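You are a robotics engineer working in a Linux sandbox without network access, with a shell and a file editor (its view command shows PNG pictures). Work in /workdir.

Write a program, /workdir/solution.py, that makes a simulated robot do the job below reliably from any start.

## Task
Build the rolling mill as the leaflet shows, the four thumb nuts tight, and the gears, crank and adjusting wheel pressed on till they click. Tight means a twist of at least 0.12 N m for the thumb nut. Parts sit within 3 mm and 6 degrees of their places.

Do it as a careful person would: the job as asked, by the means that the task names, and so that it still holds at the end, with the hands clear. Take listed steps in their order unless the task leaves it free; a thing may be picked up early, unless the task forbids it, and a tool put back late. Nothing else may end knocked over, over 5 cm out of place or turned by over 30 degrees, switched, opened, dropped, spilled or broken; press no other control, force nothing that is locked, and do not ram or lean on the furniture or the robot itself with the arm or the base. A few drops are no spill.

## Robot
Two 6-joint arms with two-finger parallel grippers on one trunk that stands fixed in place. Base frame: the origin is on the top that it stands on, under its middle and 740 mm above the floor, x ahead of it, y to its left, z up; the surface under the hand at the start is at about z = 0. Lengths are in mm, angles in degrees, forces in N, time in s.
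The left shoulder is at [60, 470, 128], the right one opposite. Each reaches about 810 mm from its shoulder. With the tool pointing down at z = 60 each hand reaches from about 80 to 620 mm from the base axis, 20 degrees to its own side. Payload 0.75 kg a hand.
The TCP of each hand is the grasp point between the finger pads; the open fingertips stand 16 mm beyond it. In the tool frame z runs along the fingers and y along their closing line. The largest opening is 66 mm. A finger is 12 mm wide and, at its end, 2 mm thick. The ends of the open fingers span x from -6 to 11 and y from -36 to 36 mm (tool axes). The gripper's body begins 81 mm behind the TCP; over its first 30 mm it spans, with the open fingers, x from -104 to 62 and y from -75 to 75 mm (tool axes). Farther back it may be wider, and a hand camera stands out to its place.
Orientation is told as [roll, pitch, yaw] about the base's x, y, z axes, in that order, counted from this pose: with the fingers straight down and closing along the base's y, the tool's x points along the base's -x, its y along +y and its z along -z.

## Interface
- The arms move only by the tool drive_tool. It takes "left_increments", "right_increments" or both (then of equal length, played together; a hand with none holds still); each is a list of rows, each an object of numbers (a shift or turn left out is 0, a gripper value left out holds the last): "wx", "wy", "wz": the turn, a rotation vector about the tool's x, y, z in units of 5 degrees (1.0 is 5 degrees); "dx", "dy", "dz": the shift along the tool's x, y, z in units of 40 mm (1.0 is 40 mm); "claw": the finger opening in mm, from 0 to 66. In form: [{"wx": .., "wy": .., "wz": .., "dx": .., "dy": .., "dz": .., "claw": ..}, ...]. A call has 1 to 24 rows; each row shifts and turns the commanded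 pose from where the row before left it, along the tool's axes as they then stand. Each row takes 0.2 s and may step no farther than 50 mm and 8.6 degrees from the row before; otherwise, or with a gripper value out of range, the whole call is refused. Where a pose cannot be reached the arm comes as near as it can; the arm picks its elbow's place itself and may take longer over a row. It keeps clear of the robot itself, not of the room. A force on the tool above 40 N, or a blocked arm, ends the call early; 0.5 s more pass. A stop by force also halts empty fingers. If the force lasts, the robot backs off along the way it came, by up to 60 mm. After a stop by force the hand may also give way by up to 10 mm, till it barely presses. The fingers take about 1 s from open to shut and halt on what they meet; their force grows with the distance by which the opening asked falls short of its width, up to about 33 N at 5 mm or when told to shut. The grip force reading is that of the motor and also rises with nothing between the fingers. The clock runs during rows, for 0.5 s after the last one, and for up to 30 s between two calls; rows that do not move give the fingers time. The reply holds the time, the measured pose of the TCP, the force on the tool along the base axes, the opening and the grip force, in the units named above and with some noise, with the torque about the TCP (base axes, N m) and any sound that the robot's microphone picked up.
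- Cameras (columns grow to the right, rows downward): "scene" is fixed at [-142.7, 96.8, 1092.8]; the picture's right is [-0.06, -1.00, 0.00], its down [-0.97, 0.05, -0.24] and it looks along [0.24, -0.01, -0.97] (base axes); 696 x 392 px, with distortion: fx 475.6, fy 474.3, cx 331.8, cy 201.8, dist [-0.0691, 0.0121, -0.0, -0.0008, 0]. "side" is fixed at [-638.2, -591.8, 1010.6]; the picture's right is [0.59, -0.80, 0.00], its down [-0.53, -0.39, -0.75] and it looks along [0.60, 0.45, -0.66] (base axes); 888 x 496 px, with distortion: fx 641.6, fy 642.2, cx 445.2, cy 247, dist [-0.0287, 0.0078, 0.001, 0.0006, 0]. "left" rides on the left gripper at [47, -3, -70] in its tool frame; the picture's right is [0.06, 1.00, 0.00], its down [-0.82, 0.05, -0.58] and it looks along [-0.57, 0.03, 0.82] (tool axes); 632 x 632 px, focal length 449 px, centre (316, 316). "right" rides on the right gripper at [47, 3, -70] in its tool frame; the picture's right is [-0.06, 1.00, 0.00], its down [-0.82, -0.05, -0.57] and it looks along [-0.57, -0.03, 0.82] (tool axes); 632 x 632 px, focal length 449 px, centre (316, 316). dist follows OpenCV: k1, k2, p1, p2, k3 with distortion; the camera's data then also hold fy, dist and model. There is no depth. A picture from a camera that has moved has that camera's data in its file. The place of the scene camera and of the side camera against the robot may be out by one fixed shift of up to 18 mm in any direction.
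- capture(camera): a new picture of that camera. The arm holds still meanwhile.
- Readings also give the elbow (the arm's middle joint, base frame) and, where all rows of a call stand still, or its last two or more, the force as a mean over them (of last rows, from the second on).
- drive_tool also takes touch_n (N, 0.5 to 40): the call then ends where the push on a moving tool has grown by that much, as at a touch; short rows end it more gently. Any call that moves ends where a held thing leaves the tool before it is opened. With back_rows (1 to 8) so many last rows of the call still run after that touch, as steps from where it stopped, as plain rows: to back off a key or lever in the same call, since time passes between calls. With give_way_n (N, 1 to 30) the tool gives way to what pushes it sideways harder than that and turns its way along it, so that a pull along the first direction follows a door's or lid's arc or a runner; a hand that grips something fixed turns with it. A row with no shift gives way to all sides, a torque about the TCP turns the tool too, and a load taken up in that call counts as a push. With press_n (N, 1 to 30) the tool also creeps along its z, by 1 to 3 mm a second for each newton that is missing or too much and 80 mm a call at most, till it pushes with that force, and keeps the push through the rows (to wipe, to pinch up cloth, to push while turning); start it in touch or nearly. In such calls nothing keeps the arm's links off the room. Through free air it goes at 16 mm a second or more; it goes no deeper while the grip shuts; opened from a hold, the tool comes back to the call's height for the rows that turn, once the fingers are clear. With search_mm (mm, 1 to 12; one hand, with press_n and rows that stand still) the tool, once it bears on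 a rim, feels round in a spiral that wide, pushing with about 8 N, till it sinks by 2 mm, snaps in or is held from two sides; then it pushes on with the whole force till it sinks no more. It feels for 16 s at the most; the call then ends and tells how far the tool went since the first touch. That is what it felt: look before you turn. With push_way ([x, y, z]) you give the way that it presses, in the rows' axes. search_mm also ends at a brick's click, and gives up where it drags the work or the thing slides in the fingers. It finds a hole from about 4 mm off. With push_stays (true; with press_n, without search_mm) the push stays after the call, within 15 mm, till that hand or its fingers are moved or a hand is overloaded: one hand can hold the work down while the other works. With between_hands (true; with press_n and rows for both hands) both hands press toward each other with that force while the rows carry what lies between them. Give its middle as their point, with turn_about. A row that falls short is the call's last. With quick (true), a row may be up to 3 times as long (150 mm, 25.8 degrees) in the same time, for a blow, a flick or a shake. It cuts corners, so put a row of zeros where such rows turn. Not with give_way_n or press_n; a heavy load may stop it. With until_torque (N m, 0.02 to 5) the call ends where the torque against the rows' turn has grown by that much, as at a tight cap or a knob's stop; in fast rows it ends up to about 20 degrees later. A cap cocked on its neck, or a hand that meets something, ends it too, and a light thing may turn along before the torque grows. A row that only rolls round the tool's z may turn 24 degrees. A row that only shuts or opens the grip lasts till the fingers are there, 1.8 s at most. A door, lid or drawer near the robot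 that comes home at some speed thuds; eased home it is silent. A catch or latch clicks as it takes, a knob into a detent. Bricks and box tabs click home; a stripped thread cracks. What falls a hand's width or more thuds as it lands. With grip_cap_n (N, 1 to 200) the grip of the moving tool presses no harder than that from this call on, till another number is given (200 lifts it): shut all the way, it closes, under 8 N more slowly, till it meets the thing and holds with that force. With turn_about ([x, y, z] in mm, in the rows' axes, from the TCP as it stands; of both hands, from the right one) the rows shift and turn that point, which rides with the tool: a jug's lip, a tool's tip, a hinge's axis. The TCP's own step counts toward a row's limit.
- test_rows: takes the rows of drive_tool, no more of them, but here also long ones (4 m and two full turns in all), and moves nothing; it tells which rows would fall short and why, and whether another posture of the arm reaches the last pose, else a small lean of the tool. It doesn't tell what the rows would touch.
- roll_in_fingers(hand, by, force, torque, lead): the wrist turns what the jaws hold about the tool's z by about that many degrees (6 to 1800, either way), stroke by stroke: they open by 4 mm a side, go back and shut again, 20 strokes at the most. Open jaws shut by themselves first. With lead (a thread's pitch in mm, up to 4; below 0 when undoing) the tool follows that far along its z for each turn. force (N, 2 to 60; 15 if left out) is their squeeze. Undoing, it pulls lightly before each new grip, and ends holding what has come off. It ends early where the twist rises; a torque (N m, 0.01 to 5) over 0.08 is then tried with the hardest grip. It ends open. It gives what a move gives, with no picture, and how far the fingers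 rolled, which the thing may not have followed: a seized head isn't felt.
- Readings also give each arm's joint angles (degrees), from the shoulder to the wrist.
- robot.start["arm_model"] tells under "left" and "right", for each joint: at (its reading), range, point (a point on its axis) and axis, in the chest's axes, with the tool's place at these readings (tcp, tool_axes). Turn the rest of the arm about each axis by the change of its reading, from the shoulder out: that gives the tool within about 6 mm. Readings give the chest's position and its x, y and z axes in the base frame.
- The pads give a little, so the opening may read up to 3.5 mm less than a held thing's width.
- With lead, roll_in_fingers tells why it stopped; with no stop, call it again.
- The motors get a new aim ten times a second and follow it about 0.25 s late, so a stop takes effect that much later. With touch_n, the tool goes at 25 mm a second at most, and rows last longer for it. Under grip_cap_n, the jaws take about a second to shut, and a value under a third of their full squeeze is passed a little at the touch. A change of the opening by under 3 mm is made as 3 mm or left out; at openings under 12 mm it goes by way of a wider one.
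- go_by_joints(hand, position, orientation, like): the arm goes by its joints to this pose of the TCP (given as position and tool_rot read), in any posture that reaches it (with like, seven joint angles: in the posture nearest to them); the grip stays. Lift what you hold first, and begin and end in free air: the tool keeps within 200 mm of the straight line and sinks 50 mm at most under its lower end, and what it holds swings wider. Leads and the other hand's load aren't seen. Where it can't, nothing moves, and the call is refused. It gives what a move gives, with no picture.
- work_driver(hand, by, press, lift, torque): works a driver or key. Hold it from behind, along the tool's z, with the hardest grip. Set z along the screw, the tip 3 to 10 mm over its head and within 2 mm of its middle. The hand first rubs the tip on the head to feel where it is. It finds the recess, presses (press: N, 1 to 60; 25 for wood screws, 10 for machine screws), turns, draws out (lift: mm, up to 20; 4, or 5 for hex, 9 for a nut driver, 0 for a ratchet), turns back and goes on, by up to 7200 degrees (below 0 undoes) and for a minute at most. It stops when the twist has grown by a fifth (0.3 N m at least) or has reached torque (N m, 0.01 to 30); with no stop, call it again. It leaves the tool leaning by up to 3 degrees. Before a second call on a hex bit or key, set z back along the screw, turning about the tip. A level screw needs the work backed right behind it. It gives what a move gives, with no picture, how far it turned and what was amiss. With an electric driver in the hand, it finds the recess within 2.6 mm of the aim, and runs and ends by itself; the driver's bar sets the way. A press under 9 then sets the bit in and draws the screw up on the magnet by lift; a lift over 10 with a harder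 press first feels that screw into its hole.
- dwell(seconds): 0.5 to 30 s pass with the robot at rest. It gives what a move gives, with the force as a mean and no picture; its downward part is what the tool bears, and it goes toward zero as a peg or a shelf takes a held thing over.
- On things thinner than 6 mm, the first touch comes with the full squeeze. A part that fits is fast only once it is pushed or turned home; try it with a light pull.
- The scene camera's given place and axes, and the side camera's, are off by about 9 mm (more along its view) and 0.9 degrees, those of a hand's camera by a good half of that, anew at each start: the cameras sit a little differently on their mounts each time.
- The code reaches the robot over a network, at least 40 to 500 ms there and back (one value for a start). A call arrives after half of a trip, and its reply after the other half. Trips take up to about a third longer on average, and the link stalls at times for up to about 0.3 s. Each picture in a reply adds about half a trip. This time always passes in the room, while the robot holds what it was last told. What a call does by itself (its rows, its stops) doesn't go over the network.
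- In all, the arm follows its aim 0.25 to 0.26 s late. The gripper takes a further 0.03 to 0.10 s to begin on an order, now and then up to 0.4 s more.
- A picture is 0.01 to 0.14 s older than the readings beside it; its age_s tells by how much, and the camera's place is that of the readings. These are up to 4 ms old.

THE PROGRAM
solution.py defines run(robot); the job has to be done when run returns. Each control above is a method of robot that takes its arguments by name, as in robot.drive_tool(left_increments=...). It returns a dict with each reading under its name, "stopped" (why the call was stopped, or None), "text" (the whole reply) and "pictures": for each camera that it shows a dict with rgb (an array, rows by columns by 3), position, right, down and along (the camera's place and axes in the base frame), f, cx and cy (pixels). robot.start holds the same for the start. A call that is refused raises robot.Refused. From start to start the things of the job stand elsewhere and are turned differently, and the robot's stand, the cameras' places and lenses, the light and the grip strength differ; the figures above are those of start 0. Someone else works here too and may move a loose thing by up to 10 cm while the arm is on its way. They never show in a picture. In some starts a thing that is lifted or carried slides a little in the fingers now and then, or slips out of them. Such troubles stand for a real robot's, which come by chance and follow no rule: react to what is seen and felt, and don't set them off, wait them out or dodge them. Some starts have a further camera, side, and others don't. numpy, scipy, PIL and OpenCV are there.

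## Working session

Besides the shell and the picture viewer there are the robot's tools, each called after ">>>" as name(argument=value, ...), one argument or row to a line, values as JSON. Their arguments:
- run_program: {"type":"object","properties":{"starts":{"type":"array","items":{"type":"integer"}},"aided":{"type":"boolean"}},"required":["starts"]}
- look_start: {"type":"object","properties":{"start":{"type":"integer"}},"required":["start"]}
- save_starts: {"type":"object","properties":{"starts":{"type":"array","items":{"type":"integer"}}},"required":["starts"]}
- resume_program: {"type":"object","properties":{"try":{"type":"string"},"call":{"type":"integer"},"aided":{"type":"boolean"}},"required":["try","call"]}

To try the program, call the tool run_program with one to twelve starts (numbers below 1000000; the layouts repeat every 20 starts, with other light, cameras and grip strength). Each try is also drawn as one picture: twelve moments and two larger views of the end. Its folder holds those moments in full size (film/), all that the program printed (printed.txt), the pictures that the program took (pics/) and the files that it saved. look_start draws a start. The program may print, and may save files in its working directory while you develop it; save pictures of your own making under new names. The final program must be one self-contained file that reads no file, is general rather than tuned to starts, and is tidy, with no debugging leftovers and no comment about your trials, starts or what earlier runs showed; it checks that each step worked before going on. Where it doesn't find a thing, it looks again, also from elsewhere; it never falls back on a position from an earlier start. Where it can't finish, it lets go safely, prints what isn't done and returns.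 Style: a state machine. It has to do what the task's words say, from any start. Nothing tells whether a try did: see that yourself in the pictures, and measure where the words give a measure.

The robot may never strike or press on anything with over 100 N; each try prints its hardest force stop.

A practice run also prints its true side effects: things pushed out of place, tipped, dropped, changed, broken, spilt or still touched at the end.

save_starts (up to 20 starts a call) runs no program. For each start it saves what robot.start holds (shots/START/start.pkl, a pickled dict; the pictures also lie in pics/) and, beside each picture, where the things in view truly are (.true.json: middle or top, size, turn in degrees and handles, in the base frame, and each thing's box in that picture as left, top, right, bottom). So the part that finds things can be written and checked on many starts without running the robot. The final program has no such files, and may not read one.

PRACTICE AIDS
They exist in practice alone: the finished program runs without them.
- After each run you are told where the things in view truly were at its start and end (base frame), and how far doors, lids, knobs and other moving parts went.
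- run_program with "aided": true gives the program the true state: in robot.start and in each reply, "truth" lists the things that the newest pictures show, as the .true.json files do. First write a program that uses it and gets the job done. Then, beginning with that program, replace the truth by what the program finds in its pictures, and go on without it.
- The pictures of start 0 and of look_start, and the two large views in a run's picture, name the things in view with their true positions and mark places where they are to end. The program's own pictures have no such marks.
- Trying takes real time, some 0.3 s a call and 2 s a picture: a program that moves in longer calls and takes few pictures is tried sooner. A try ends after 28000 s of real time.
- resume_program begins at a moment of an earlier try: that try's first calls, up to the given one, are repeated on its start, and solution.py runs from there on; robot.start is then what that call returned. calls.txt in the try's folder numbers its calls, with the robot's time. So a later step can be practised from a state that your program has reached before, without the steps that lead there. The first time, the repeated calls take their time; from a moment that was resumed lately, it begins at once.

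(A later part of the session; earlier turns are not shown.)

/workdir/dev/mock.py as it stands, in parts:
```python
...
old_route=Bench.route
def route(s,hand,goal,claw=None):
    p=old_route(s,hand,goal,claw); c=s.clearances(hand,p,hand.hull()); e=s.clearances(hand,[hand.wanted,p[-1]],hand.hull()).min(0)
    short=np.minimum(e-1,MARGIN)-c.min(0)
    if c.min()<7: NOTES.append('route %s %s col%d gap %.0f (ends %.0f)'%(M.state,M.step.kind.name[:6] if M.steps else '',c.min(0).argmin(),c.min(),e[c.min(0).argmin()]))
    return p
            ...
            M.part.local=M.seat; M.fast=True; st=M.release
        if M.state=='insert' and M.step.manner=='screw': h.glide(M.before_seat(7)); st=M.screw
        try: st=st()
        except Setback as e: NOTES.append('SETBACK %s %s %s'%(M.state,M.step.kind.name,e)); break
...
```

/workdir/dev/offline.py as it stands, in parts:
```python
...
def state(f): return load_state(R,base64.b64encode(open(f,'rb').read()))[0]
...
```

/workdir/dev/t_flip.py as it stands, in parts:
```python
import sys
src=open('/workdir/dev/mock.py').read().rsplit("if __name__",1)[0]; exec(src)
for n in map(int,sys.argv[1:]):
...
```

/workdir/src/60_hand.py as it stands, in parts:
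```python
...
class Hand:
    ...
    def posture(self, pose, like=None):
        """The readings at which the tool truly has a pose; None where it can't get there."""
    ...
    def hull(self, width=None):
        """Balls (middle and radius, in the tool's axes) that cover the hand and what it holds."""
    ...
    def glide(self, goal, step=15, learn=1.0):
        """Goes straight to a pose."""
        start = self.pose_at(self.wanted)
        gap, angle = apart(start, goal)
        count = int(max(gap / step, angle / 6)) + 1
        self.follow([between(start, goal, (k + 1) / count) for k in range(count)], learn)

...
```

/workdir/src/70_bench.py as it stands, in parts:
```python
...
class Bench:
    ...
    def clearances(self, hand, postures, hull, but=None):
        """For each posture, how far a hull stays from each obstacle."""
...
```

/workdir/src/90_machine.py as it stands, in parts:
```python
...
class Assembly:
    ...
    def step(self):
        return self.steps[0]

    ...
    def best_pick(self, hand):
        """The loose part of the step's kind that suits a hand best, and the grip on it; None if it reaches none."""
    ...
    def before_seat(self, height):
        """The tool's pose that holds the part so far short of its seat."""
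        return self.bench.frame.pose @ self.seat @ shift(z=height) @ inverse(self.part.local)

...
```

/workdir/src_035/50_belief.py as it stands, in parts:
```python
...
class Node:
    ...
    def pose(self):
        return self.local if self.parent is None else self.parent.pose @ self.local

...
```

```bash
cd /workdir && cat src/70_bench.py; cat dev/hooks.py dev/x_run.py
```

```text
# ---------------------------------------------------------------- the bench: looking and getting about

RESTING_DOUBT = spread(4, 4, 0.4, 0.15, 0.15, 6)
STRAY_DOUBT = spread(4, 4, 3, 1.5, 1.5, 6)
PUSHED_DOUBT = spread(7, 7, 0, 0, 0, 7)
MARGIN = 14.0
ELBOW_ROOM = 552.0
DETOURS = (0, 35), (0, 80), (0, 140), (50, 20), (60, 90), (130, 60), (130, 140)
HAVENS = (30, -10, 85), (60, -10, 85)  # waist, shoulder and elbow with which the wrist has room for any turn
BARRED = 1e6
WORK_AREA = (-100, -440), (440, 440)
CLEARINGS = (330, -440), (390, -430), (450, -430)  # free bench for the right hand, mirrored for the left
LOOKOUTS = [np.array([x, y, 10.0]) for x in (90, 260) for y in (-330, -150, 150, 330)]
STOCK = {BEARING: 2, SPACER: 2, PRESSURE: 2, YOKE: 1, CRANK: 1, NUT: 4, WHEEL: 1, GEAR: 2, GROOVED: 1, PLAIN: 1}
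TRAYS = {"left": (BEARING, SPACER, PRESSURE, YOKE), "right": (CRANK, NUT, WHEEL, GEAR, GROOVED, PLAIN)}
TRAY_RIMS = {YOKE: tray_shape(-94, 94, -212, 45), CRANK: tray_shape(-54, 174, -90, 227)}  # in a packed part's axes
USUAL_HEADINGS = range(-114, -65, 6)


def fixtures():
    """The robot's mast and arm bases, and the room that is left to the leaflet and the walls."""
    mast, bases, room = Shape(), Shape(), Shape()
    mast.rods += [(2, np.array([5.0, 0, 0]), 55, 55), (2, np.array([0.0, 0, 55]), 70, 42)]
    mast.rods += [(2, np.array([-0.25 * (z - 125), 0, z]), 50, 34) for z in range(125, 500, 50)]
    for y in (-470, 470):
        bases.rods += [(2, np.array([60.0, y, 0]), 25, 100), (2, np.array([60.0, y, 25]), 140, 85)]
    for z in range(0, 250, 25):
        room.solid((330 + 0.42 * z, -230, z), (480, 300, z + 25))
    room.solid((-200, 575, 0), (700, 700, 900))
    room.solid((580, -700, 0), (700, 700, 900))
    return mast, bases, room


def viewpoint(target, distance, bearing, tilt=0.0):
    """The tool's pose from which the camera sees `target` just beyond the fingertips, looking toward `bearing`."""
    sight = apply(LENS, distance * unit(np.array([0, -0.2, 1])))
    return shift(*target) @ turn(Z, bearing) @ turn(Y, -tilt) @ DOWNWARD @ shift(*-sight)


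class Bench:
    """The things on the bench, and the two hands that look at them and move among them."""

    def __init__(self, robot):
        self.belief = Belief()
        self.hands = {side: Hand(robot, side, self.belief) for side in ("left", "right")}
        self.fixtures = fixtures()
        self.frame, self.frame_moved = None, False
        self.things, self.trays = [], {}
        self.last_lost, self.tumbled, self.nut_axis = None, False, Z

    def view(self, hand, shot=None):
        return hand.view(*(shot or hand.photo()))

    def stage(self, view, hand, but=None):
        """Tells a view where its camera is now believed to be, and what stands in the way."""
        view.pose = hand.camera.pose
        view.standing = self.solids([but])

    def solids(self, but=()):
        return [(thing.kind.shape, thing.pose) for thing in self.things if thing not in but] + list(self.trays.items())

    def sight(self, view, hand, thing, stray=None):
        """Finds a thing near where it is expected and learns from it; None if the view doesn't show that place.

        With the doubt `stray`, it is also sought where it may have got to by a push or a slip.
        """
        self.stage(view, hand, thing)
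        _, known, noise = self.belief.relation(hand.camera, thing)
        doubt = known + noise + spread(0.3, 0.3, 0.3, 0.1, 0.1, 0.1)
        fit = view.locate(thing.kind.shape, thing.pose, doubt)
        if fit.seen < 100:
            return None
        if stray is not None:
            other = view.locate(thing.kind.shape, thing.pose, doubt + stray)
            if other.seen > 100 and other.score > max(fit.score + 2.6 / np.sqrt(other.seen), thing.kind.least - 0.1):
                thing.fade(1.0, stray)
                fit = other
        found = bool(fit.score > thing.kind.least - (0.25 if thing is hand.held else 0.12))
        if found:
            self.belief.learn(hand.camera, thing, fit)
        return found

    def sight_mill(self, view, hand):
        """Learns from the frame and from what is built into it."""
        found = [self.sight(view, hand, self.frame, 0.3 * PUSHED_DOUBT)] * 2
        found += [self.sight(view, hand, thing) for thing in self.things if thing.built_in]
        self.frame_moved = found.count(False) > found.count(True)
        if self.frame_moved:
            raise Setback("the mill is not where it was")

    def inspect(self, hand, thing, stray):
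        """Looks at a thing on the mill from where the hand is, then from other sides, and yields whenever it is found."""
        target = thing.pose[:3, 3]
        for swing in (None, 0, 50, -50):
            shot = hand.photo() if swing is None else self.look_from(hand, target, 210, self.bearing(hand, target) + swing, 10)
            if shot is not None:
                view = self.view(hand, shot)
                self.sight_mill(view, hand)
                if self.sight(view, hand, thing, stray):
                    yield

    def discover(self, view, hand, kinds, level, headings, doubt):
        """Admits the parts that a view shows and that are still missing, each as the kind that fits it best."""
        self.stage(view, hand)
        found = []
        for kind in filter(self.missing, kinds):
            angles = [angle for angle in headings if angle < min(headings) + max(kind.period, 1)]
            for pose in view.search(kind, *WORK_AREA, level, angles, 3 + 2 * STOCK[kind]):
                rates = carried(inverse(pose)) @ self.belief.rates(hand.camera)
                fit = view.locate(kind.shape, pose, doubt + rates @ self.belief.doubt @ rates.T)
                if fit.seen > 120 and view.bears_out(kind, fit):
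                    found.append((kind, fit))
        taken = self.solids()
        for kind, fit in sorted(found, key=lambda entry: -entry[1].score * entry[1].seen ** 0.1):
            core = apply(fit.pose, kind.shape.core)
            if all(shape.distance(apply(inverse(pose), core)).min() > 0 for shape, pose in taken):
                taken.append((kind.shape, fit.pose))
                if self.missing(kind):
                    self.things.append(Thing(self.belief, kind))
                    self.place(hand, self.things[-1], fit, level, doubt)

    def place(self, hand, thing, fit, level, doubt):
        """Takes a thing to rest on a level, where a fit has it."""
        pose = shift(*fit.pose[:2, 3], level + thing.kind.rest) @ turn(Z, heading(fit.pose))
        thing.attach(None, pose, doubt + spread(30, 30, 0, 0, 0, 0))
        self.belief.learn(hand.camera, thing, fit)

    def forget(self, thing):
        """Counts a part as missing; unless it stood on the bench, it may have tumbled."""
        if thing in self.things:
            self.things.remove(thing)
            self.last_lost = np.r_[thing.pose[:2, 3], 10]
            self.tumbled |= thing.fallen or thing.parent is not None
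            self.nut_axis = thing.pose[:3, 2] if thing.kind is NUT else self.nut_axis

    def loose(self, kind):
        return [thing for thing in self.things if thing.kind is kind and not thing.built_in]

    def missing(self, kind):
        return STOCK[kind] - sum(thing.kind is kind for thing in self.things)

    def clearances(self, hand, postures, hull, but=None):
        """For each posture, how far a hull stays from each obstacle."""
        chains = [hand.joints.chain(posture + hand.joints.local) for posture in postures]
        points, radii = np.array([apply(chain[-1], hull[:, :3]) for chain in chains]), hull[:, 3]
        columns = [[ELBOW_ROOM - chain[2][1, 3] for chain in chains], np.min(points[..., 2] - radii, axis=1) - TRAY_FLOOR]
        for shape, pose in [(shape, np.eye(4)) for shape in self.fixtures] + self.solids([hand.held, but]):
            columns.append(np.min(shape.distance(apply(inverse(pose), points)) - radii, axis=1))
        return np.column_stack(columns)

    def crowding(self, hand, pose, hull=None, but=None):
        """How badly a pose falls short of keeping clear of everything; infinite if it can't be reached."""
        posture = hand.posture(pose)
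        if posture is None:
            return np.inf
        gaps = self.clearances(hand, [posture], hand.hull() if hull is None else hull, but)
        return np.sum(np.maximum(MARGIN - gaps, 0) ** 2)

    def roomiest(self, hand, poses, claw=None):
        """The first of some poses that keeps clear, else the least crowded."""
        return min(poses, key=lambda pose: self.crowding(hand, pose, hand.hull(claw)))

    def waypoints(self, hand, first, last):
        """Postures that a way between two others may pass, in order: lifted off the direct way, or high above the bench."""
        def lifted(shares):
            for share, (ahead, up) in itertools.product(shares, DETOURS):
                posture = first + share * (last - first)
                yield hand.posture(shift(ahead, 0, up) @ hand.pose_at(posture), posture)

        havens = [np.r_[arm, posture[3:]] for posture in (first, last) for arm in HAVENS]
        stops = [first, *lifted((0, 0.15, 0.35)), *havens, *lifted((0.6, 0.85, 1)), last]
        return [posture for posture in stops if posture is not None]

    def route(self, hand, goal, claw=None):
        """Postures from here to a pose, along the shortest of many detours that keeps clear; None if none does."""
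        first, last, hull = hand.wanted, hand.posture(goal), hand.hull(claw)
        if last is None:
            return None
        needed = np.minimum(self.clearances(hand, [first, last], hull).min(axis=0) - 1, MARGIN)
        stops, paths = self.waypoints(hand, first, last), {}
        poses = np.array([hand.pose_at(posture) for posture in stops])
        costs = np.triu(size(poses[:, None, :3, 3] - poses[:, :3, 3]) + 10, 1)
        while True:
            totals, before = dijkstra(costs, indices=0, return_predecessors=True)
            if totals[-1] > BARRED:
                return None
            legs = [(before[-1], len(stops) - 1)]
            while legs[0][0]:
                legs.insert(0, (before[legs[0][0]], legs[0][0]))
            if all(leg in paths for leg in legs):
                return [posture for leg in legs for posture in paths[leg]]
            for a, b in set(legs) - set(paths):
                gap, angle = apart(poses[a], poses[b])
                count = int(max(gap / 24, angle / 7, np.abs(stops[b] - stops[a]).max() / 7)) + 1
                paths[a, b] = np.linspace(stops[a], stops[b], count + 1)[1:]
                gaps = self.clearances(hand, paths[a, b], hull).min(axis=0)
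                costs[a, b] += 200 * np.any(gaps < needed) + 150 * np.maximum(needed - gaps, 0).sum()
                costs[a, b] += BARRED * np.any(gaps < np.minimum(needed - 3, 4))

    def travel(self, hand, goal, claw=None):
        if hand.adrift:
            hand.resume()
        path = self.route(hand, goal, claw)
        if path is None:
            raise Setback(f"the {hand.side} arm finds no free way")
        hand.steer(path, claw)
        if min(abs(posture[4]) for posture in path) < 30:
            hand.settle()

    def bearing(self, hand, target):
        return np.degrees(np.arctan2(*(target - hand.joints.shoulder)[1::-1]))

    def park(self, hand):
        self.travel(hand, shift(310, -400 * hand.joints.sign, 230) @ DOWNWARD)

    def look_from(self, hand, target, distance, bearing, tilt=0.0):
        """A picture of a place from a given side; None where the hand can't go."""
        pose = viewpoint(target, distance, bearing, tilt)
        if self.crowding(hand, pose) > 0 or self.route(hand, pose) is None:
            return None
        self.travel(hand, pose)
        return hand.photo()

    def find_frame(self, view, hand):
        """Finds the frame in a view of an arm whose errors are still unknown."""
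        self.stage(view, hand, self.frame)
        fits = []
        for pose in view.search(PLINTH, (30, -140), (330, 170), 0, range(-180, 0, 6), 6):
            rates = carried(inverse(pose)) @ self.belief.rates(hand.camera)
            doubt = RESTING_DOUBT + rates @ self.belief.doubt @ rates.T
            rough = view.fit(PLINTH.shape, pose, doubt, blurs=(10, 8, 6, 5, 4, 3, 2, 2))
            fits.append(view.fit(FRAME.shape, pose, doubt, rough.pose, blurs=(6, 5, 4, 3, 2, 1.5, 1, 1, 0.8)))
        best = max(fits, key=lambda fit: fit.score, default=None)
        if best is None or best.score < 0.5 or best.seen < 600:
            return False
        if self.frame is None:
            self.frame, self.frame_moved = Thing(self.belief, FRAME), True
            self.things.append(self.frame)
        if self.frame_moved:
            self.place(hand, self.frame, best, 0, spread(0, 0, 0.3, 0.1, 0.1, 20))
        else:
            self.belief.learn(hand.camera, self.frame, best)
        self.frame_moved = False
        return True

    def calibrate(self, hand):
        """Looks at the frame from several sides, which tells its place and the arm's errors."""
        target, sightings = np.array([165.0, 25, 50]), 0
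        for distance, swing, tilt in ((310, 0, 0), (280, 0, 25), (250, -35, -10), (250, 35, -10), (230, -75, 0),
                                      (230, 75, 0), (200, 0, 12)):
            shot = self.look_from(hand, target, distance, self.bearing(hand, target) + swing, tilt)
            if shot is None:
                continue
            if not hand.mounted and hand.held is None:
                hand.find_mount(shot[0])
            view = self.view(hand, shot)
            if (sightings and self.sight(view, hand, self.frame)) or self.find_frame(view, hand):
                target, sightings = apply(self.frame.pose, 65 * Z), sightings + 1
        if sightings < 3:
            raise Setback(f"the {hand.side} camera does not find the frame")

    def take_stock(self, hand):
        """Looks over a hand's tray till its parts are all found."""
        side = -hand.joints.sign
        for x, bearing in ((100, 0), (190, 0), (200, -35 * side), (90, -60 * side)):
            shot = self.look_from(hand, np.array([x, 235 * side, 15]), 270, bearing, -22)
            if shot is None:
                continue
            view = self.view(hand, shot)
            for thing in self.things:
                self.sight(view, hand, thing)
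            self.discover(view, hand, TRAYS[hand.side], TRAY_FLOOR, USUAL_HEADINGS, RESTING_DOUBT)
            self.find_trays(view)
            if not any(map(self.missing, TRAYS[hand.side])):
                break

    def find_trays(self, view):
        """Admits each tray whose rim a view shows round the parts that are packed in it."""
        for kind, shape in TRAY_RIMS.items():
            for part in self.loose(kind) if shape not in self.trays else ():
                fit = view.fit(shape, raised(part.pose, -TRAY_FLOOR), spread(1.5, 1.5, 0.3, 0.1, 0.1, 0.7))
                if fit.seen > 800 and fit.score > 0.4:
                    self.trays[shape] = fit.pose

    def lookouts(self):
        """Places to look for missing parts, beginning where the last one went missing."""
        if self.last_lost is None:
            return LOOKOUTS
        return sorted(LOOKOUTS + [self.last_lost], key=lambda spot: np.linalg.norm(spot - self.last_lost))

    def overlook(self, hand, spot, sides, distances, tilt):
        """A view of a spot from the first of some sides that is free, with the known things brought up to date."""
        for swing, distance in itertools.product(sides, distances):
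            shot = self.look_from(hand, spot, distance, self.bearing(hand, spot) + swing, tilt)
            if shot is not None:
                view = self.view(hand, shot)
                for thing in list(self.things):
                    knocked = self.tumbled and thing is not self.frame and not thing.built_in
                    found = self.sight(view, hand, thing, thing.lying(PUSHED_DOUBT) if knocked else None)
                    if found is False and knocked and tilt < 0:
                        self.forget(thing)
                self.stage(view, hand)
                return view
        return None

    def look_for_strays(self, hand, spot, attempt):
        """Looks for missing parts round a spot, however they are turned, from a side that changes with each attempt."""
        view = self.overlook(hand, spot, np.roll([0, 40, -40, 80, -80], 1 - max(attempt, 1)), (270, 330), -22)
        if view is not None and not self.tumbled:
            self.discover(view, hand, STOCK, TRAY_FLOOR / 2, range(-180, 180, 6), STRAY_DOUBT)
        if view is not None and (self.tumbled or attempt > 1):
            view.mute()
            for kind in filter(self.missing, STOCK):
                fits = refine(view, kind, rummage(view, kind, spot, 150, 60))
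                for pose in distinct(kind, [fit.pose for fit in fits if fit.score > kind.least - 0.05], 3, 1):
                    view.standing = self.solids()
                    if self.missing(kind) and possible(view, kind, pose):
                        self.examine(view, hand, kind, pose)

    def examine(self, first, hand, kind, guess):
        """Looks from several sides at what may be a fallen part, and admits it as it lies in all the views.

        A nut's two ends look alike, so it is taken to point as it last did.
        """
        spot, views, poses = apply(guess, kind.shape.middle), [first], [guess] + flipped(kind, guess)
        for sides in ((-75, -45, -110), (0, 15, -15), (75, 45, 110)):
            view = self.overlook(hand, spot, sides, (190, 230, 280), 8)
            if view is not None:
                view.mute()
                fits = refine(view, kind, poses + rummage(view, kind, spot, 24, 15))
                views, poses = [view] + views, poses + distinct(kind, [fit.pose for fit in fits], 3, 3)
        fits = max((agree(views[::-1], kind, pose) for pose in poses), key=lambda fits: sum(fit.merit for fit in fits))
        if fits and np.average([fit.score for fit in fits], weights=[fit.seen for fit in fits]) > kind.least:
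            part, pose = Thing(self.belief, kind), tidied(kind, fits[-1].pose)
            part.attach(None, pose @ NUT_OVER if kind is NUT and pose[:3, 2] @ self.nut_axis < 0 else pose, 2 * BETWEEN_VIEWS)
            part.fallen = True
            self.things.append(part)
# ======== dev hooks
import time, pickle, traceback, os
cv2.setNumThreads(1); np.set_printoptions(precision=2,suppress=True,linewidth=200)
LOG=open('log.txt','w'); T0=time.time(); DBG=dict(n=0,view=None,truth=None,calls=0,items=[],shots=[])
def log(*a):
    print('[%4d %4.0f]'%(DBG['calls'],time.time()-T0),*a,file=LOG,flush=True)
class Spy:
    def __init__(s,r): s._r=r; s.start=r.start; s.Refused=r.Refused; DBG['truth']=r.start.get('truth')
    def __getattr__(s,n):
        f=getattr(s._r,n)
        def g(**k):
            DBG['calls']+=1
            r=f(**k)
            if r.get('truth'): DBG['truth']=r['truth']
            extra=[l for l in r['text'].splitlines() if not l.startswith(('t:','left_','right_','chest','left joints','right joints','truth'))]
            if extra and n!='capture': log('  <%s>'%n,' | '.join(extra)[:400])
            DBG['last']=r
            return r
        return g
def flush_view():
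    v=DBG['view']
    if v is None: return
    im=cv2.resize((255*(v.rgb/255.)**.7).astype(np.uint8),None,fx=1.5,fy=1.5,interpolation=cv2.INTER_CUBIC)
    for c in cv2.findContours(v.blind,cv2.RETR_LIST,cv2.CHAIN_APPROX_SIMPLE)[0]: cv2.polylines(im,[(c*1.5).astype(np.int32)],True,(0,80,255),1)
    for px,t in DBG['items']:
        for u,k in zip(px,t):
            q=(u+.5)*1.5-.5; cv2.circle(im,(int(q[0]*8),int(q[1]*8)),5,(0,255,0) if k>.5 else (255,0,255),-1,cv2.LINE_8,3)
    cv2.imwrite('v%04d.jpg'%v.call,im[::-1,::-1,::-1],[1,88]); DBG['items']=[]; DBG['view']=None
def mark(v,shape,pose):
    P,A,rows=v.visible(shape,pose)
    if len(P):
        px,n,_,_=v.linearise(pose,P,A); DBG['items'].append((px,v.match(px,n,shape.table[rows,13],.8)[1]))
def wrap(cls,name):
    def deco(fn):
        old=getattr(cls,name); setattr(cls,name,lambda *a,**k: fn(old,*a,**k)); return fn
    return deco
@wrap(Hand,'view')
def _(old,self,*a):
    flush_view(); v=old(self,*a); v.call=DBG['calls']; DBG['view']=v; return v
@wrap(View,'locate')
def _(old,self,shape,prior,doubt):
    f=old(self,shape,prior,doubt); DBG.setdefault('fits',[]).append((f,prior)); return f
@wrap(Bench,'sight')
def _(old,self,view,hand,thing,*a,**k):
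    DBG['fits']=[]; r=old(self,view,hand,thing,*a,**k); fs=DBG['fits']; (f,prior),more=fs[0],''
    if len(fs)>1:
        more='alt %.2f'%fs[1][0].score
        if fs[1][0].seen>100 and fs[1][0].score>max(f.score+2.6/np.sqrt(fs[1][0].seen),thing.kind.least-.1): more='STRAYED (narrow %.2f)'%f.score; f=fs[1][0]
    if r is not None: mark(view,thing.kind.shape,f.pose); log('   sight',hand.side[0],thing.kind.name,r,'%.2f %4.0f'%(f.score,f.seen),to_twist(inverse(prior)@f.pose),more)
    return r
@wrap(Bench,'place')
def _(old,self,hand,t,fit,*a,**k):
    mark(DBG['view'],t.kind.shape,fit.pose); old(self,hand,t,fit,*a,**k)
    log('   admit',t.kind.name,'%.2f %4.0f'%(fit.score,fit.seen),t.pose[:3,3],'%.1f'%heading(t.pose))
@wrap(Hand,'roll')
def _(old,self,*a,**k):
    r=old(self,*a,**k); m=DBG['m']
    log('   roll claw 0 -> %.0f'%self.rolled,'T %.2f'%self.twist,'w',self.width,'F',self.felt,'tips',tips(m),'nut %.1f'%m.off_seat()[2],'t',DBG['last']['t']); return r
def tips(m): return apply(inverse(m.bench.frame.pose@m.seat)@m.hand.tool.pose,np.array([PAD,0,FINGERTIP])).round(1)
@wrap(Hand,'bear')
def _(old,self,f,*a):
    old(self,f,*a); m=DBG['m']; log('   bear %.0f'%np.linalg.norm(f),'F',self.felt,m.off_seat() if m.seat is not None else '')
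@wrap(Hand,'creep')
def _(old,self,goals,*a,**k):
    r=old(self,goals,*a,**k)
    if goals:
        w=np.eye(4) if self.held is None else self.held.local
        log('   creep',self.side[0],len(goals),'off',to_twist(inverse(goals[-1]@w)@self.tool.pose@w).round(1))
    return r
@wrap(Bench,'travel')
def _(old,self,hand,goal,*a,**k):
    r=old(self,hand,goal,*a,**k); log('   travel',hand.side[0],goal[:3,3],'off',to_twist(inverse(goal)@hand.tool.pose),'q',hand.joints.read.round(0)); return r
def dev_run(robot,main):
    try: main(Spy(robot))
    except Exception:
        log(traceback.format_exc()); print(traceback.format_exc()[-900:])
    finally: flush_view(); print('real %.0f s, %d calls'%(time.time()-T0,DBG['calls']))
@wrap(Hand,'drive')
def _(old,self,*a,**k):
    try: return old(self,*a,**k)
    finally:
        r=DBG['last']; ARM.append((DBG['calls'],self.side,DBG.get('state'),self.held.kind.name if self.held else None,self.wanted+self.lead+self.slack-self.sag(self.wanted),self.joints.read,np.sign(self.slack),self.wanted,r.get(self.side+'_wrist_force'),r.get(self.side+'_wrist_torque'),self.lead))
        if DBG.get('feeding'): log('     feed lag',to_twist(inverse(self.pose_at(self.wanted)@self.held.local)@self.tool.pose@self.held.local).round(1) if self.held else '','dq',(self.wanted-self.joints.read).round(1),'F',r.get(self.side+'_wrist_force'))
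ARM=[]
@wrap(Hand,'feed')
def _(old,self,goal,*a,**k):
    DBG['feeding']=1
    try: r=old(self,goal,*a,**k)
    finally: DBG['feeding']=0
    return r
@wrap(Hand,'grip')
def _(old,self,w):
    old(self,w); m=DBG['m']; log('   grip',w,'->',self.width,DBG['last'].get(self.side+'_gripper_force'),tips(m) if DBG.get('state') in('lift','regrip') else '')
import io, sys, types, base64, zlib
def _shared():
    d={n:v for n,v in globals().items() if isinstance(v,(Kind,type))}
    return d
def save_state(m,name):
    ids={id(v):n for n,v in _shared().items() if isinstance(v,Kind)}
    objs=[]; index={}
    class P(pickle.Pickler):
        def persistent_id(s,o):
            if id(o) in ids: return ('g',ids[id(o)])
            if isinstance(o,Shape): return ('tray',[k for k in TRAY_RIMS if TRAY_RIMS[k] is o][0].name)
            if isinstance(o,Grip): return ('grip',o.pose,o.width,o.righting)
            if isinstance(o,Spy): return ('robot',)
            if isinstance(o,(Assembly,Bench,Belief,Node,Hand,Step)):
                if id(o) not in index: index[id(o)]=len(objs); objs.append(o)
                return ('o',index[id(o)],type(o).__name__)
    blobs=[]; index[id(m)]=0; objs.append(m)
    while len(blobs)<len(objs):
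        f=io.BytesIO(); P(f).dump({k:v for k,v in vars(objs[len(blobs)]).items() if k not in('fixtures',)}); blobs.append(f.getvalue())
    open('s%04d_%s.bin'%(DBG['calls'],name),'wb').write(zlib.compress(pickle.dumps((name,blobs))))
def load_state(robot,data):
    name,blobs=pickle.loads(zlib.decompress(base64.b64decode(data))); fresh=Assembly(robot); objs={0:fresh}
    class U(pickle.Unpickler):
        def persistent_load(s,p):
            if p[0]=='g': return globals()[p[1]]
            if p[0]=='tray': return [s for k,s in TRAY_RIMS.items() if k.name==p[1]][0]
            if p[0]=='grip': return Grip(*p[1:])
            if p[0]=='robot': return robot
            if p[1] not in objs: c=globals()[p[2]]; objs[p[1]]=c.__new__(c)
            return objs[p[1]]
    like={Assembly:dict(vars(fresh),surveyed=True),Bench:dict(vars(fresh.bench)),Hand:dict(vars(fresh.bench.hands['left']),adrift=False,mounted=True),Thing:dict(vars(Thing(Belief(),NUT)))}
    for i,b in enumerate(blobs):
        d=U(io.BytesIO(b)).load(); vars(objs[i]).update({**like.get(type(objs[i]),{}),**d})
    if isinstance(fresh.grip,np.ndarray): fresh.grip=Grip(fresh.grip,HOLDS[fresh.part.kind].width if fresh.part else 0)
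    new=leaflet(); rest=[s for s in fresh.steps if s.manner=='rest']; n=len(fresh.steps)-len(rest)
    fresh.steps=[handover(s.side) for s in rest]+new[len(new)-n:]
    return fresh,getattr(fresh,name)
STATES='survey search choose reach grasp set_upright carry align insert gauge turn_over wriggle shift_grip press screw stroke lift regrip tighten release check finish recover put_down give_up'.split()
def _state(name):
    old=getattr(Assembly,name)
    def f(m):
        DBG['state']=name; extra=''
        if name in('choose','carry','align','insert','screw','press','recover','search','reach'): save_state(m,name)
        if m.part is not None and m.part.parent is m.hand.tool: extra='inhand %s'%to_twist(m.part.local@m.grip.pose)
        if m.part is not None and m.seat is not None and name in('insert','gauge','wriggle','screw','press','release','choose'): extra+=' off seat %s'%m.off_seat()
        if name not in('stroke','lift','regrip'): log('==',name,m.step.kind.name if m.steps else '',extra)
        try: return old(m)
        except Exception as e:
            log('SETBACK',name,m.step.kind.name if m.steps else '',repr(e))
            if DBG.get('halt') and DBG['halt'](m): print('halted',name,e); return None
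            raise
    f.__name__=name; setattr(Assembly,name,f)
for _n in STATES: _state(_n)
def machine(robot,prepare=None):
    if 'STATE' in globals(): m,st=load_state(robot,STATE); DBG['calls']=STATE_CALL
    else: m=Assembly(robot); st=m.survey
    DBG['m']=m
    if prepare: st=prepare(m) or st
    try: m.run(st)
    finally: pickle.dump(ARM,open('arm.pkl','wb'))
def _centre(kind,pose):
    return apply(pose,{YOKE:16*Z,PLAIN:14.7*X,GROOVED:6.3*X,NUT:7*Z,GEAR:7*Z,BEARING:10*Z,PRESSURE:10.5*Z,SPACER:16.5*Z}.get(kind,0*Z))
def versus(kind,pose):
    c=_centre(kind,pose); ts=[t for t in DBG['truth'] or [] if t['name']==kind.name]
    s='at %s tilt %.0f head %.0f'%(c.round(0),tilt_of(pose),heading(pose))
    if ts:
        t=min(ts,key=lambda t:np.linalg.norm(c-t['centre'])); s+=' TRUE off %s tilt %s'%((c-t['centre']).round(0),t.get('tilt'))
    return s
_agree=agree
def agree(views,kind,pose):
    fs=_agree(views,kind,pose)
    if fs: DBG['agreed'].append(fs)
    return fs
@wrap(Bench,'examine')
def _(old,self,first,hand,kind,guess):
    log('  examine',kind.name,versus(kind,guess)); DBG['agreed']=[]; n=len(self.things); old(self,first,hand,kind,guess)
    ranked=sorted(DBG['agreed'],key=lambda fs:-sum(f.merit for f in fs))
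    for p in distinct(kind,[fs[-1].pose for fs in ranked],3,3):
        fs=[fs for fs in ranked if fs[-1].pose is p][0]
        log('   hyp m%.0f'%sum(f.merit for f in fs),' '.join('%.2f/%.0f'%(f.score,f.seen) for f in fs),versus(kind,p))
    if ranked and DBG['view'] is not None: mark(DBG['view'],kind.shape,ranked[0][-1].pose)
    log('  EXAMINED',kind.name,'admitted' if len(self.things)>n else 'refused')
@wrap(Bench,'forget')
def _(old,self,t):
    if t in self.things: log('  forget',t.kind.name,t.pose[:3,3])
    old(self,t)
@wrap(Bench,'find_trays')
def _(old,self,v):
    n=len(self.trays); old(self,v)
    if len(self.trays)>n: log('   tray found')
@wrap(Assembly,'best_pick')
def _(old,m,hand):
    r=old(m,hand)
    if r and r[0].fallen:
        p,g=r; T=p.pose@g.pose
        log('  PICK',p.kind.name,'righting' if g.righting else 'normal','w',g.width,'lean %.0f cam %.2f'%(180-tilt_of(T),T[2,0]),'risk %.0f'%m.risk(hand,p,g),'awk %.0f'%m.awkwardness(hand,[T],g.width+14,p),'rest tilt %.0f'%tilt_of(best_rest(p.kind,g.pose)[1]) if g.righting else '')
    return r
def run(robot): dev_run(robot,machine)
```

```bash
cd /workdir && python3 - <<'E'
s=open('dev/mock.py').read()
s=s.replace("    p=old_route(s,hand,goal,claw); c=","    p=old_route(s,hand,goal,claw)\n    if p is None: NOTES.append('NOROUTE %s'%M.state); return p\n    c=")
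s=s.replace("        if M.state=='insert' and M.step.manner=='screw': h.glide(M.before_seat(7)); st=M.screw\n","        if M.state=='insert' and M.step.manner=='screw': h.glide(M.before_seat(7)); st=M.screw\n")
open('dev/mock.py','w').write(s)
E
export OMP_NUM_THREADS=1; (timeout 560 python3 dev/mock.py 0 1 2 3 4 5 6 7 8 9 > /tmp/m1.txt 2>&1 &) ; timeout 560 python3 dev/mock.py 10 11 12 13 14 15 16 17 18 19 > /tmp/m2.txt 2>&1; sleep 5; cat /tmp/m1.txt /tmp/m2.txt
```

```text
The rolling mill is built.
0 [129.  60.] -80 calls 552 q3 23 13s ['y0', 'route reach bottom col0 gap 2 (ends 2)', 'y0', 'y0', 'y0', 'y0', 'y0', 'y0', 'sweep (-160, 40) from -139', 'sweep (-60, 160) from -46', 'g14', 'q45 -44 -57', 'g14', 'q45 -29 -51', 'c14', 'q45 -44 -57', 'a12']
The rolling mill is built.
1 [203.  16.] -117 calls 551 q3 42 14s ['y0', 'y0', 'y0', 'y0', 'y0', 'y0', 'y0', 'g14', 'q45 28 -59', 'g14', 'q45 44 -56', 'c14', 'q45 28 -59', 'a0']
The rolling mill is built.
2 [174.  17.] -99 calls 550 q3 46 13s ['y0', 'y0', 'y0', 'y0', 'y0', 'y0', 'y0', 'g20', 'q45 -26 -49', 'g14', 'q45 6 -52', 'c14', 'q45 -12 -59', 'a0']
The rolling mill is built.
3 [154.  36.] -103 calls 551 q3 36 16s ['y0', 'route reach bottom col0 gap 4 (ends 4)', 'y0', 'y0', 'y0', 'y0', 'y0', 'y0', 'sweep (-80, 160) from -69', 'g14', 'q45 -2 -58', 'g14', 'q45 -11 -51', 'c14', 'q45 -3 -59', 'a0']
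The rolling mill is built.
4 [131.  22.] -70 calls 549 q3 47 15s ['y0', 'y0', 'y0', 'y0', 'y0', 'y0', 'y0', 'sweep (-160, 40) from -150', 'sweep (-60, 160) from -43', 'g14', 'q45 -67 -64', 'g14', 'q45 -62 -58', 'c14', 'q45 -67 -64', 'a0']
The rolling mill is built.
5 [154.  26.] -107 calls 546 q3 43 15s ['y0', 'y0', 'y0', 'y0', 'y0', 'y0', 'y0', 'sweep (-60, 160) from -50', 'g14', 'q45 8 -59', 'g14', 'q45 -0 -52', 'c14', 'q45 7 -60', 'a0']
The rolling mill is built.
6 [169.  -2.] -61 calls 559 q3 33 25s ['y0', 'route reach bottom col0 gap 7 (ends 7)', 'y0', 'y0', 'y0', 'y0', 'y0', 'y0', 'g14', 'q45 -78 -71', 'g14', 'q45 -83 -69', 'c14', 'q45 -83 -71', 'a12']
The rolling mill is built.
7 [158.  34.] -65 calls 555 q3 37 15s ['y0', 'y0', 'y0', 'y0', 'y0', 'y0', 'y0', 'g14', 'q45 -83 -69', 'g14', 'q45 -68 -62', 'c14', 'q45 -84 -70', 'a0']
The rolling mill is built.
8 [173.   8.] -94 calls 550 q3 41 15s ['y0', 'y0', 'y0', 'y0', 'y0', 'y0', 'y0', 'g14', 'q45 -34 -61', 'g14', 'q45 -42 -57', 'c14', 'q45 -26 -60', 'a0']
The rolling mill is built.
10 [153.  26.] -76 calls 554 q3 43 13s ['y0', 'y0', 'y0', 'y0', 'y0', 'y0', 'y0', 'g14', 'q45 -66 -64', 'g14', 'q45 -47 -56', 'c14', 'q45 -60 -62', 'a0']
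The rolling mill is built.
11 [158.  21.] -69 calls 555 q3 45 13s ['y0', 'y0', 'y0', 'y0', 'y0', 'y0', 'y0', 'sweep (-160, 60) from -147', 'g14', 'q45 -73 -66', 'g14', 'q45 -62 -60', 'c14', 'q45 -74 -66', 'a0']
The rolling mill is built.
12 [172.  46.] -116 calls 548 q3 22 15s ['y0', 'route reach bottom col0 gap 2 (ends 2)', 'y0', 'y0', 'y0', 'y0', 'y0', 'y0', 'g14', 'q45 27 -57', 'g14', 'q45 29 -49', 'c20', 'q45 24 -47', 'a0']
The rolling mill is built.
13 [202.  14.] -62 calls 546 q3 39 14s ['y0', 'y0', 'y0', 'y0', 'y0', 'y0', 'y0', 'g34', 'q45 82 49', 'g27', 'q45 86 55', 'grasp crank gap -0.4 col2', 'c27', 'route carry crank col4 gap 2 (ends 2)', 'q45 79 62', 'route reach adjust col4 gap 4 (ends 3)', 'a0']
The rolling mill is built.
14 [189.  14.] -68 calls 555 q3 42 14s ['y0', 'y0', 'y0', 'y0', 'y0', 'y0', 'y0', 'g14', 'q45 -80 -68', 'g14', 'q45 -70 -63', 'c14', 'q45 -81 -68', 'a0']
The rolling mill is built.
15 [134.  11.] -88 calls 547 q3 47 14s ['y0', 'route reach bottom col0 gap 6 (ends 6)', 'y0', 'y0', 'y0', 'y0', 'y0', 'y0', 'sweep (-160, 40) from -145', 'sweep (-60, 160) from -39', 'g14', 'q45 -30 -61', 'g14', 'q45 -13 -53', 'grasp crank gap 2.1 col2', 'c14', 'q45 -30 -61', 'a0']
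The rolling mill is built.
16 [180.  -2.] -64 calls 554 q3 30 18s ['y0', 'y0', 'y0', 'y0', 'y0', 'y0', 'y0', 'g14', 'q45 -76 -70', 'g14', 'q45 -76 -67', 'c14', 'q45 -86 -71', 'a12']
The rolling mill is built.
17 [141.  29.] -95 calls 548 q3 43 15s ['y0', 'route reach bottom col0 gap 4 (ends 4)', 'y0', 'y0', 'y0', 'y0', 'y0', 'y0', 'sweep (-60, 160) from -47', 'g14', 'q45 -12 -58', 'g14', 'q45 -29 -53', 'c14', 'q45 -12 -58', 'a0']
The rolling mill is built.
18 [202.  39.] -115 calls 546 q3 26 16s ['y0', 'route reach bottom col0 gap -6 (ends -6)', 'grasp bottom gap 3.8 col3', 'y0', 'y0', 'y0', 'y0', 'y0', 'y0', 'g14', 'q45 16 -57', 'g14', 'q45 8 -50', 'c20', 'q45 12 -46', 'a0']
The rolling mill is built.
19 [187.  10.] -79 calls 558 q3 40 15s ['y0', 'y0', 'y0', 'y0', 'y0', 'y0', 'y0', 'g14', 'q45 -68 -65', 'g14', 'q45 -50 -57', 'c14', 'q45 -63 -63', 'a0']
```

```bash
cd /workdir && cat /tmp/t.py; cat dev/offline.py; cat dev/x_cfg.py; ls runs | tail -15
```

```text
exec(open('/workdir/dev/offline.py').read())
np.set_printoptions(precision=0,suppress=True,linewidth=200)
log=print
m=state('/workdir/runs/035_start87/s1345_search.bin'); b=m.bench; h=m.hand
print(b.last_lost, h.wanted, h.joints.local)
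h.wanted=h.posture(raised(h.tool.pose,8),h.joints.read)
spot=b.lookouts()[0]
for swing,distance in itertools.product([0,40,-40,80,-80],(270,330)):
    pose=viewpoint(spot,distance,b.bearing(h,spot)+swing,-22)
    if b.crowding(h,pose)==0: break
print(swing,distance,pose[:3,3],h.posture(pose))
p=b.route(h,pose); c=b.clearances(h,p,h.hull())
for q,cc in zip(p,c): print(q,h.pose_at(q)[:3,3],cc[:5],cc[5:].min().round())
"""offline: load a saved state of a run.  from offline import *"""
import glob,pickle,base64,json,os
os.chdir('/tmp')
exec(''.join(open(f).read()+'\n\n' for f in sorted(glob.glob('/workdir/src/*.py'))))
exec(open('/workdir/dev/hooks.py').read())
class R: start=pickle.load(open('/workdir/shots/0/start.pkl','rb')); Refused=Exception
def state(f): return load_state(R,base64.b64encode(open(f,'rb').read()))[0]
def pic(f):
    d=json.load(open(f[:-4]+'.json')); d['rgb']=cv2.imread(f)[...,::-1].copy(); return d
def captures(run):
    """call number -> picture file, for the captures of a (resumed) run"""
    calls=[int(l.split()[0]) for l in open(run+'/calls.txt') if 'capture' in l]
    pics=sorted(glob.glob(run+'/pics/*.png'),key=lambda f:int(os.path.basename(f).split('_')[0]))
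    return dict(zip(calls[::-1],pics[::-1]))
def reading(h,p,like=None):
    pose=shift(*p['position']); pose[:3,:3]=Rotation.from_matrix(np.column_stack([p[w] for w in('right','down','along')])).as_matrix()
    return h.joints.nearest(pose@inverse(turn(Z,h.joints.sign*LENS_SKEW)@LENS),h.joints.read if like is None else like)
def merged(bench):
    s=Shape(1.7); 
    for t in bench.things:
        if t is bench.frame or (t.built_in and t.kind not in(NUT,GEAR)):
            T=inverse(bench.frame.pose)@t.pose; a=t.kind.shape.table.copy()
            a[:,:3]=apply(T,a[:,:3]); a[:,3:6]=a[:,3:6]@T[:3,:3].T; a[:,6:9]=a[:,6:9]@T[:3,:3].T; a[:,12]+=0 if not s.runs else s.runs[-1][:,12].max()+1
            s.runs.append(a)
    return s
SEED=0; LEFT=[0,0,3,6,6]; RIGHT=[9,9,9,13,13,15,16,2]; NL=2; NR=1; LIMIT=1300; PER=900
033_start74
033_start78
034_start74
035_start82
035_start85
035_start86
035_start87
035_start89
035_start90
035_start91
035_start93
035_start94
035_start96
035_start97
035_start99
```

```bash
cd /workdir && export OMP_NUM_THREADS=1; cat /tmp/m1.txt | tail -2; python3 /tmp/t.py 2>&1 | tail -60; cat > /tmp/t2.py <<'E'
exec(open('/workdir/dev/offline.py').read())
np.set_printoptions(precision=0,suppress=True,linewidth=200)
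log=print
m=state('/workdir/runs/035_start85/s1002_choose.bin'); b=m.bench
h=b.hands[m.step.side]; m.hand=h
p,g=m.best_pick(h); T=p.pose@g.pose
print(p.kind.name,p.pose[:3,3],p.fallen,T[:3,3],h.posture(T),b.clearances(h,[h.posture(T)],h.hull(g.width+14),p)[0][:5])
E
python3 /tmp/t2.py
```

```text
The rolling mill is built.
9 [188.  47.] -114 calls 547 q3 26 16s ['y0', 'route reach bottom col0 gap 4 (ends 4)', 'y0', 'y0', 'y0', 'y0', 'y0', 'y0', 'g14', 'q45 26 -56', 'g14', 'q45 28 -47', 'c14', 'q45 26 -56', 'a12']
[209. -61.  10.] [ 39.  20. 130. -88. -71.  34.] [-1. -1. -0.  3. -0. -2.]
0 270 [212. -52. 197.] [ 71.  36.  46.  -3. 121.   2.]
[ 39.  15. 128. -91. -71.  40.] [224. -97. 120.] [939.  69. 169. 184.  35.] 61.0
[ 39.  12. 127. -92. -71.  45.] [226. -96. 143.] [949.  92. 178. 188.  42.] 71.0
[ 39.   9. 125. -94. -71.  50.] [226. -95. 167.] [959. 115. 181. 193.  50.] 80.0
[ 39.   5. 124. -95. -71.  55.] [226. -95. 190.] [970. 139. 186. 198.  60.] 85.0
[ 39.   2. 123. -97. -71.  60.] [224. -97. 214.] [980. 162. 188. 204.  71.] 96.0
[ 39.  -1. 121. -99. -71.  65.] [ 222. -100.  237.] [991. 186. 191. 210.  83.] 111.0
[ 40.  -1. 120. -95. -64.  62.] [244. -86. 246.] [992. 195. 209. 215.  75.] 113.0
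[ 41.  -2. 119. -92. -57.  60.] [267. -75. 256.] [992. 204. 231. 220.  68.] 120.0
[ 42.  -2. 117. -88. -51.  58.] [290. -67. 267.] [993. 214. 251. 225.  63.] 135.0
[ 42.  -2. 116. -85. -44.  56.] [312. -63. 278.] [994. 225. 256. 231.  61.] 154.0
[ 43.  -3. 115. -82. -37.  53.] [333. -61. 288.] [994. 235. 262. 236.  63.] 172.0
[ 44.  -3. 114. -78. -30.  51.] [353. -62. 298.] [995. 244. 271. 241.  62.] 189.0
[ 44.  -3. 112. -75. -23.  49.] [372. -66. 307.] [996. 253. 279. 247.  58.] 198.0
[ 45.  -4. 111. -71. -16.  47.] [388. -72. 314.] [997. 261. 288. 252.  55.] 204.0
[ 46.  -4. 110. -68.  -9.  44.] [402. -80. 320.] [998. 268. 296. 258.  52.] 212.0
[ 47.  -4. 108. -64.  -3.  42.] [414. -89. 324.] [999. 274. 305. 264.  53.] 219.0
[ 47.  -5. 107. -61.   4.  40.] [ 423. -100.  326.] [999. 278. 312. 269.  54.] 225.0
[ 48.  -5. 106. -58.  11.  38.] [ 429. -111.  326.] [1000.  282.  316.  275.   57.] 231.0
[ 49.  -5. 104. -54.  18.  35.] [ 432. -123.  325.] [1001.  285.  313.  281.   55.] 236.0
[ 50.  -6. 103. -51.  25.  33.] [ 432. -134.  322.] [1002.  287.  310.  287.   51.] 240.0
[ 50.  -6. 102. -47.  32.  31.] [ 429. -146.  318.] [1004.  289.  308.  293.   46.] 242.0
[ 51.  -6. 101. -44.  39.  29.] [ 423. -156.  313.] [1005.  284.  306.  299.   40.] 244.0
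[ 52.  -7.  99. -41.  46.  27.] [ 414. -167.  308.] [1006.  278.  303.  305.   36.] 245.0
[ 53.  -7.  98. -37.  52.  24.] [ 401. -176.  302.] [1007.  272.  300.  305.   36.] 245.0
[ 53.  -7.  97. -34.  59.  22.] [ 386. -185.  297.] [1008.  266.  298.  294.   40.] 246.0
[ 54.  -7.  95. -30.  66.  20.] [ 368. -193.  293.] [1009.  262.  295.  282.   49.] 247.0
[ 55.  -8.  94. -27.  73.  18.] [ 349. -201.  290.] [1011.  258.  286.  272.   63.] 250.0
[ 56.  -8.  93. -24.  80.  15.] [ 327. -209.  288.] [1012.  257.  277.  263.   83.] 252.0
[ 56.  -8.  91. -20.  87.  13.] [ 304. -216.  289.] [1013.  258.  268.  256.  105.] 251.0
[ 57.  -9.  90. -17.  94.  11.] [ 279. -224.  291.] [1014.  262.  259.  251.  129.] 253.0
[ 58.  -9.  89. -13. 100.   9.] [ 255. -232.  296.] [1016.  268.  251.  241.  154.] 254.0
[ 59.  -9.  88. -10. 107.   6.] [ 230. -241.  303.] [1017.  276.  245.  224.  180.] 258.0
[ 59. -10.  86.  -7. 114.   4.] [ 206. -252.  312.] [1019.  286.  238.  210.  203.] 266.0
[ 60. -10.  85.  -3. 121.   2.] [ 182. -263.  324.] [1020.  299.  233.  202.  217.] 270.0
[ 61.  -6.  81.  -3. 121.   2.] [ 189. -242.  320.] [1000.  295.  223.  215.  209.] 266.0
[ 62.  -2.  78.  -3. 121.   2.] [ 196. -222.  314.] [981. 290. 214. 228. 200.] 247.0
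[ 63.   3.  74.  -3. 121.   2.] [ 201. -201.  307.] [961. 283. 205. 241. 190.] 227.0
[ 64.   7.  71.  -3. 121.   2.] [ 205. -181.  299.] [941. 274. 196. 254. 181.] 207.0
[ 65.  11.  67.  -3. 121.   2.] [ 209. -161.  288.] [921. 264. 187. 267. 170.] 187.0
[ 66.  15.  64.  -3. 121.   2.] [ 212. -141.  277.] [902. 252. 179. 280. 160.] 165.0
[ 67.  19.  60.  -3. 121.   2.] [ 214. -122.  264.] [883. 239. 171. 293. 150.] 144.0
[ 68.  24.  57.  -3. 121.   2.] [ 215. -103.  249.] [864. 225. 163. 306. 141.] 122.0
[ 69.  28.  53.  -3. 121.   2.] [215. -85. 233.] [846. 209. 154. 319. 133.] 100.0
[ 70.  32.  50.  -3. 121.   2.] [214. -68. 216.] [829. 192. 145. 332. 127.] 78.0
[ 71.  36.  46.  -3. 121.   2.] [212. -52. 197.] [813. 173. 139. 345. 121.] 56.0
thumb nut [  44. -323.    6.] False [  42. -321.   25.] [ 96. -25. 157.  -1.  51. -26.] [1096.    0.  180.   11.  244.]
```

```bash
cd /workdir && ls runs/035_start86/*.bin | tail -32 | xargs -n1 basename | tr '\n' ' '; echo; grep -n "==\|SETBACK" runs/035_start86/log.txt | awk -F: '$1>0' | grep -i "crank" | head -40; cat dev/build.py
```

```text
s1153_press.bin s1163_choose.bin s1163_reach.bin s1178_carry.bin s1181_align.bin s1187_insert.bin s1197_insert.bin s1208_recover.bin s1209_carry.bin s1213_align.bin s1227_insert.bin s1239_recover.bin s1240_carry.bin s1244_align.bin s1258_insert.bin s1271_recover.bin s1290_choose.bin s1290_reach.bin s1290_search.bin s1303_carry.bin s1304_recover.bin s1305_carry.bin s1308_align.bin s1323_insert.bin s1333_insert.bin s1344_recover.bin s1345_carry.bin s1347_align.bin s1353_insert.bin s1365_recover.bin s1372_recover.bin s1373_recover.bin 
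1594:[1163 3635] == choose crank  off seat [-0.02 -0.08 -1.9  -0.27 -0.14 -0.  ]
1595:[1163 3636] == reach crank 
1602:[1175 3651] == grasp crank 
1605:[1178 3654] == carry crank inhand [-0.18 -0.24  0.43 -0.72 -0.77  1.92]
1607:[1181 3666] == align crank inhand [-0.18 -0.24  0.43 -0.72 -0.77  1.92]
1627:[1187 3673] == insert crank inhand [-0.23 -0.26  0.56 -0.52 -0.98  1.99] off seat [ 0.07  0.98 18.12  0.2   0.03 -0.16]
1640:[1192 3696] == wriggle crank inhand [  1.83  -0.2   -0.91  -1.84 -10.34  -1.35]
1646:[1197 3746] == insert crank inhand [  1.83  -0.2   -0.91  -1.84 -10.34  -1.35] off seat [ 1.21  0.07  9.34 -0.15  0.26 -0.37]
1658:[1201 3765] == wriggle crank inhand [  3.55  -0.26  -0.72  -1.98 -20.39  -1.89]
1666:[1208 3829] SETBACK wriggle crank Setback('the crank sticks on its shaft')
1667:[1208 3829] == recover crank inhand [  3.55  -0.26  -0.72  -1.98 -20.39  -1.89]
1668:[1209 3836] == carry crank inhand [  3.55  -0.26  -0.72  -1.98 -20.39  -1.89]
1670:[1213 3861] == align crank inhand [  3.55  -0.26  -0.72  -1.98 -20.39  -1.89]
1705:[1227 3887] == insert crank inhand [  3.36  -0.47  -0.42  -2.97 -20.9   -1.97] off seat [ 0.06  0.27 17.44 -0.06 -0.01  0.09]
1719:[1232 3911] == wriggle crank inhand [  3.3   -0.48  -0.36  -3.12 -20.76  -1.97]
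1727:[1239 3968] SETBACK wriggle crank Setback('the crank sticks on its shaft')
1728:[1239 3968] == recover crank inhand [  3.3   -0.48  -0.36  -3.12 -20.76  -1.97]
1729:[1240 3975] == carry crank inhand [  3.3   -0.48  -0.36  -3.12 -20.76  -1.97]
1731:[1244 3994] == align crank inhand [  3.3   -0.48  -0.36  -3.12 -20.76  -1.97]
1766:[1258 4016] == insert crank inhand [  3.62  -0.39  -0.94  -2.26 -20.98  -1.57] off seat [-0.21  0.25 17.79 -0.05  0.23  0.02]
1781:[1264 4041] == wriggle crank inhand [  3.57  -0.38  -0.86  -2.44 -20.86  -1.61]
1789:[1271 4092] SETBACK wriggle crank Setback('the crank sticks on its shaft')
1790:[1271 4092] == recover crank inhand [  3.57  -0.38  -0.86  -2.44 -20.86  -1.61]
1791:[1272 4097] == put_down crank inhand [  3.57  -0.38  -0.86  -2.44 -20.86  -1.61]
1805:[1290 4122] == search crank 
1806:[1290 4122] == choose crank  off seat [  62.31 -154.78   53.49   24.92  -87.64  -24.99]
1807:[1290 4122] == reach crank 
1814:[1300 4131] == grasp crank 
1817:[1303 4134] == carry crank inhand [-0.13 -0.09  0.1  -0.26 -0.45  0.65]
1819:[1304 4139] SETBACK carry crank Setback('the right arm was stopped: out of reach')
1820:[1304 4139] == recover crank inhand [-0.13 -0.09  0.1  -0.26 -0.45  0.65]
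1821:[1305 4140] == carry crank inhand [-0.13 -0.09  0.1  -0.26 -0.45  0.65]
1823:[1308 4148] == align crank inhand [-0.13 -0.09  0.1  -0.26 -0.45  0.65]
1865:[1323 4168] == insert crank inhand [-0.12 -0.06  0.2  -0.05 -0.63  0.68] off seat [ 0.12  0.09 18.2   0.05  0.03 -0.04]
1878:[1328 4191] == wriggle crank inhand [  1.81  -0.15  -1.49  -1.75 -10.1   -1.37]
1884:[1333 4237] == insert crank inhand [  1.81  -0.15  -1.49  -1.75 -10.1   -1.37] off seat [ 1.61 -0.12  9.29 -0.07  0.24 -0.44]
1896:[1337 4253] == wriggle crank inhand [  2.11  -0.17  -1.06  -1.75 -12.    -1.29]
1904:[1344 4318] SETBACK wriggle crank Setback('the crank sticks on its shaft')
1905:[1344 4318] == recover crank inhand [  2.11  -0.17  -1.06  -1.75 -12.    -1.29]
1906:[1345 4325] == carry crank inhand [  2.11  -0.17  -1.06  -1.75 -12.    -1.29]
"""build.py [dev files...] [runs/X/sNNNN_state.bin]: src/* (+ dev hooks) -> solution.py"""
import glob,sys,base64,os
s=''.join(open(f).read().rstrip()+'\n\n\n' for f in sorted(glob.glob('/workdir/src/*.py')))
for f in sys.argv[1:]:
    if f.endswith('.bin'): s+='STATE=%r\nSTATE_CALL=%d\n'%(base64.b64encode(open(f,'rb').read()),int(os.path.basename(f)[1:5]))
    else: s+=open('/workdir/dev/'+f).read()+'\n\n'
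open('/workdir/solution.py','w').write(s.rstrip()+'\n')
print(len(s.splitlines()),'lines')
```

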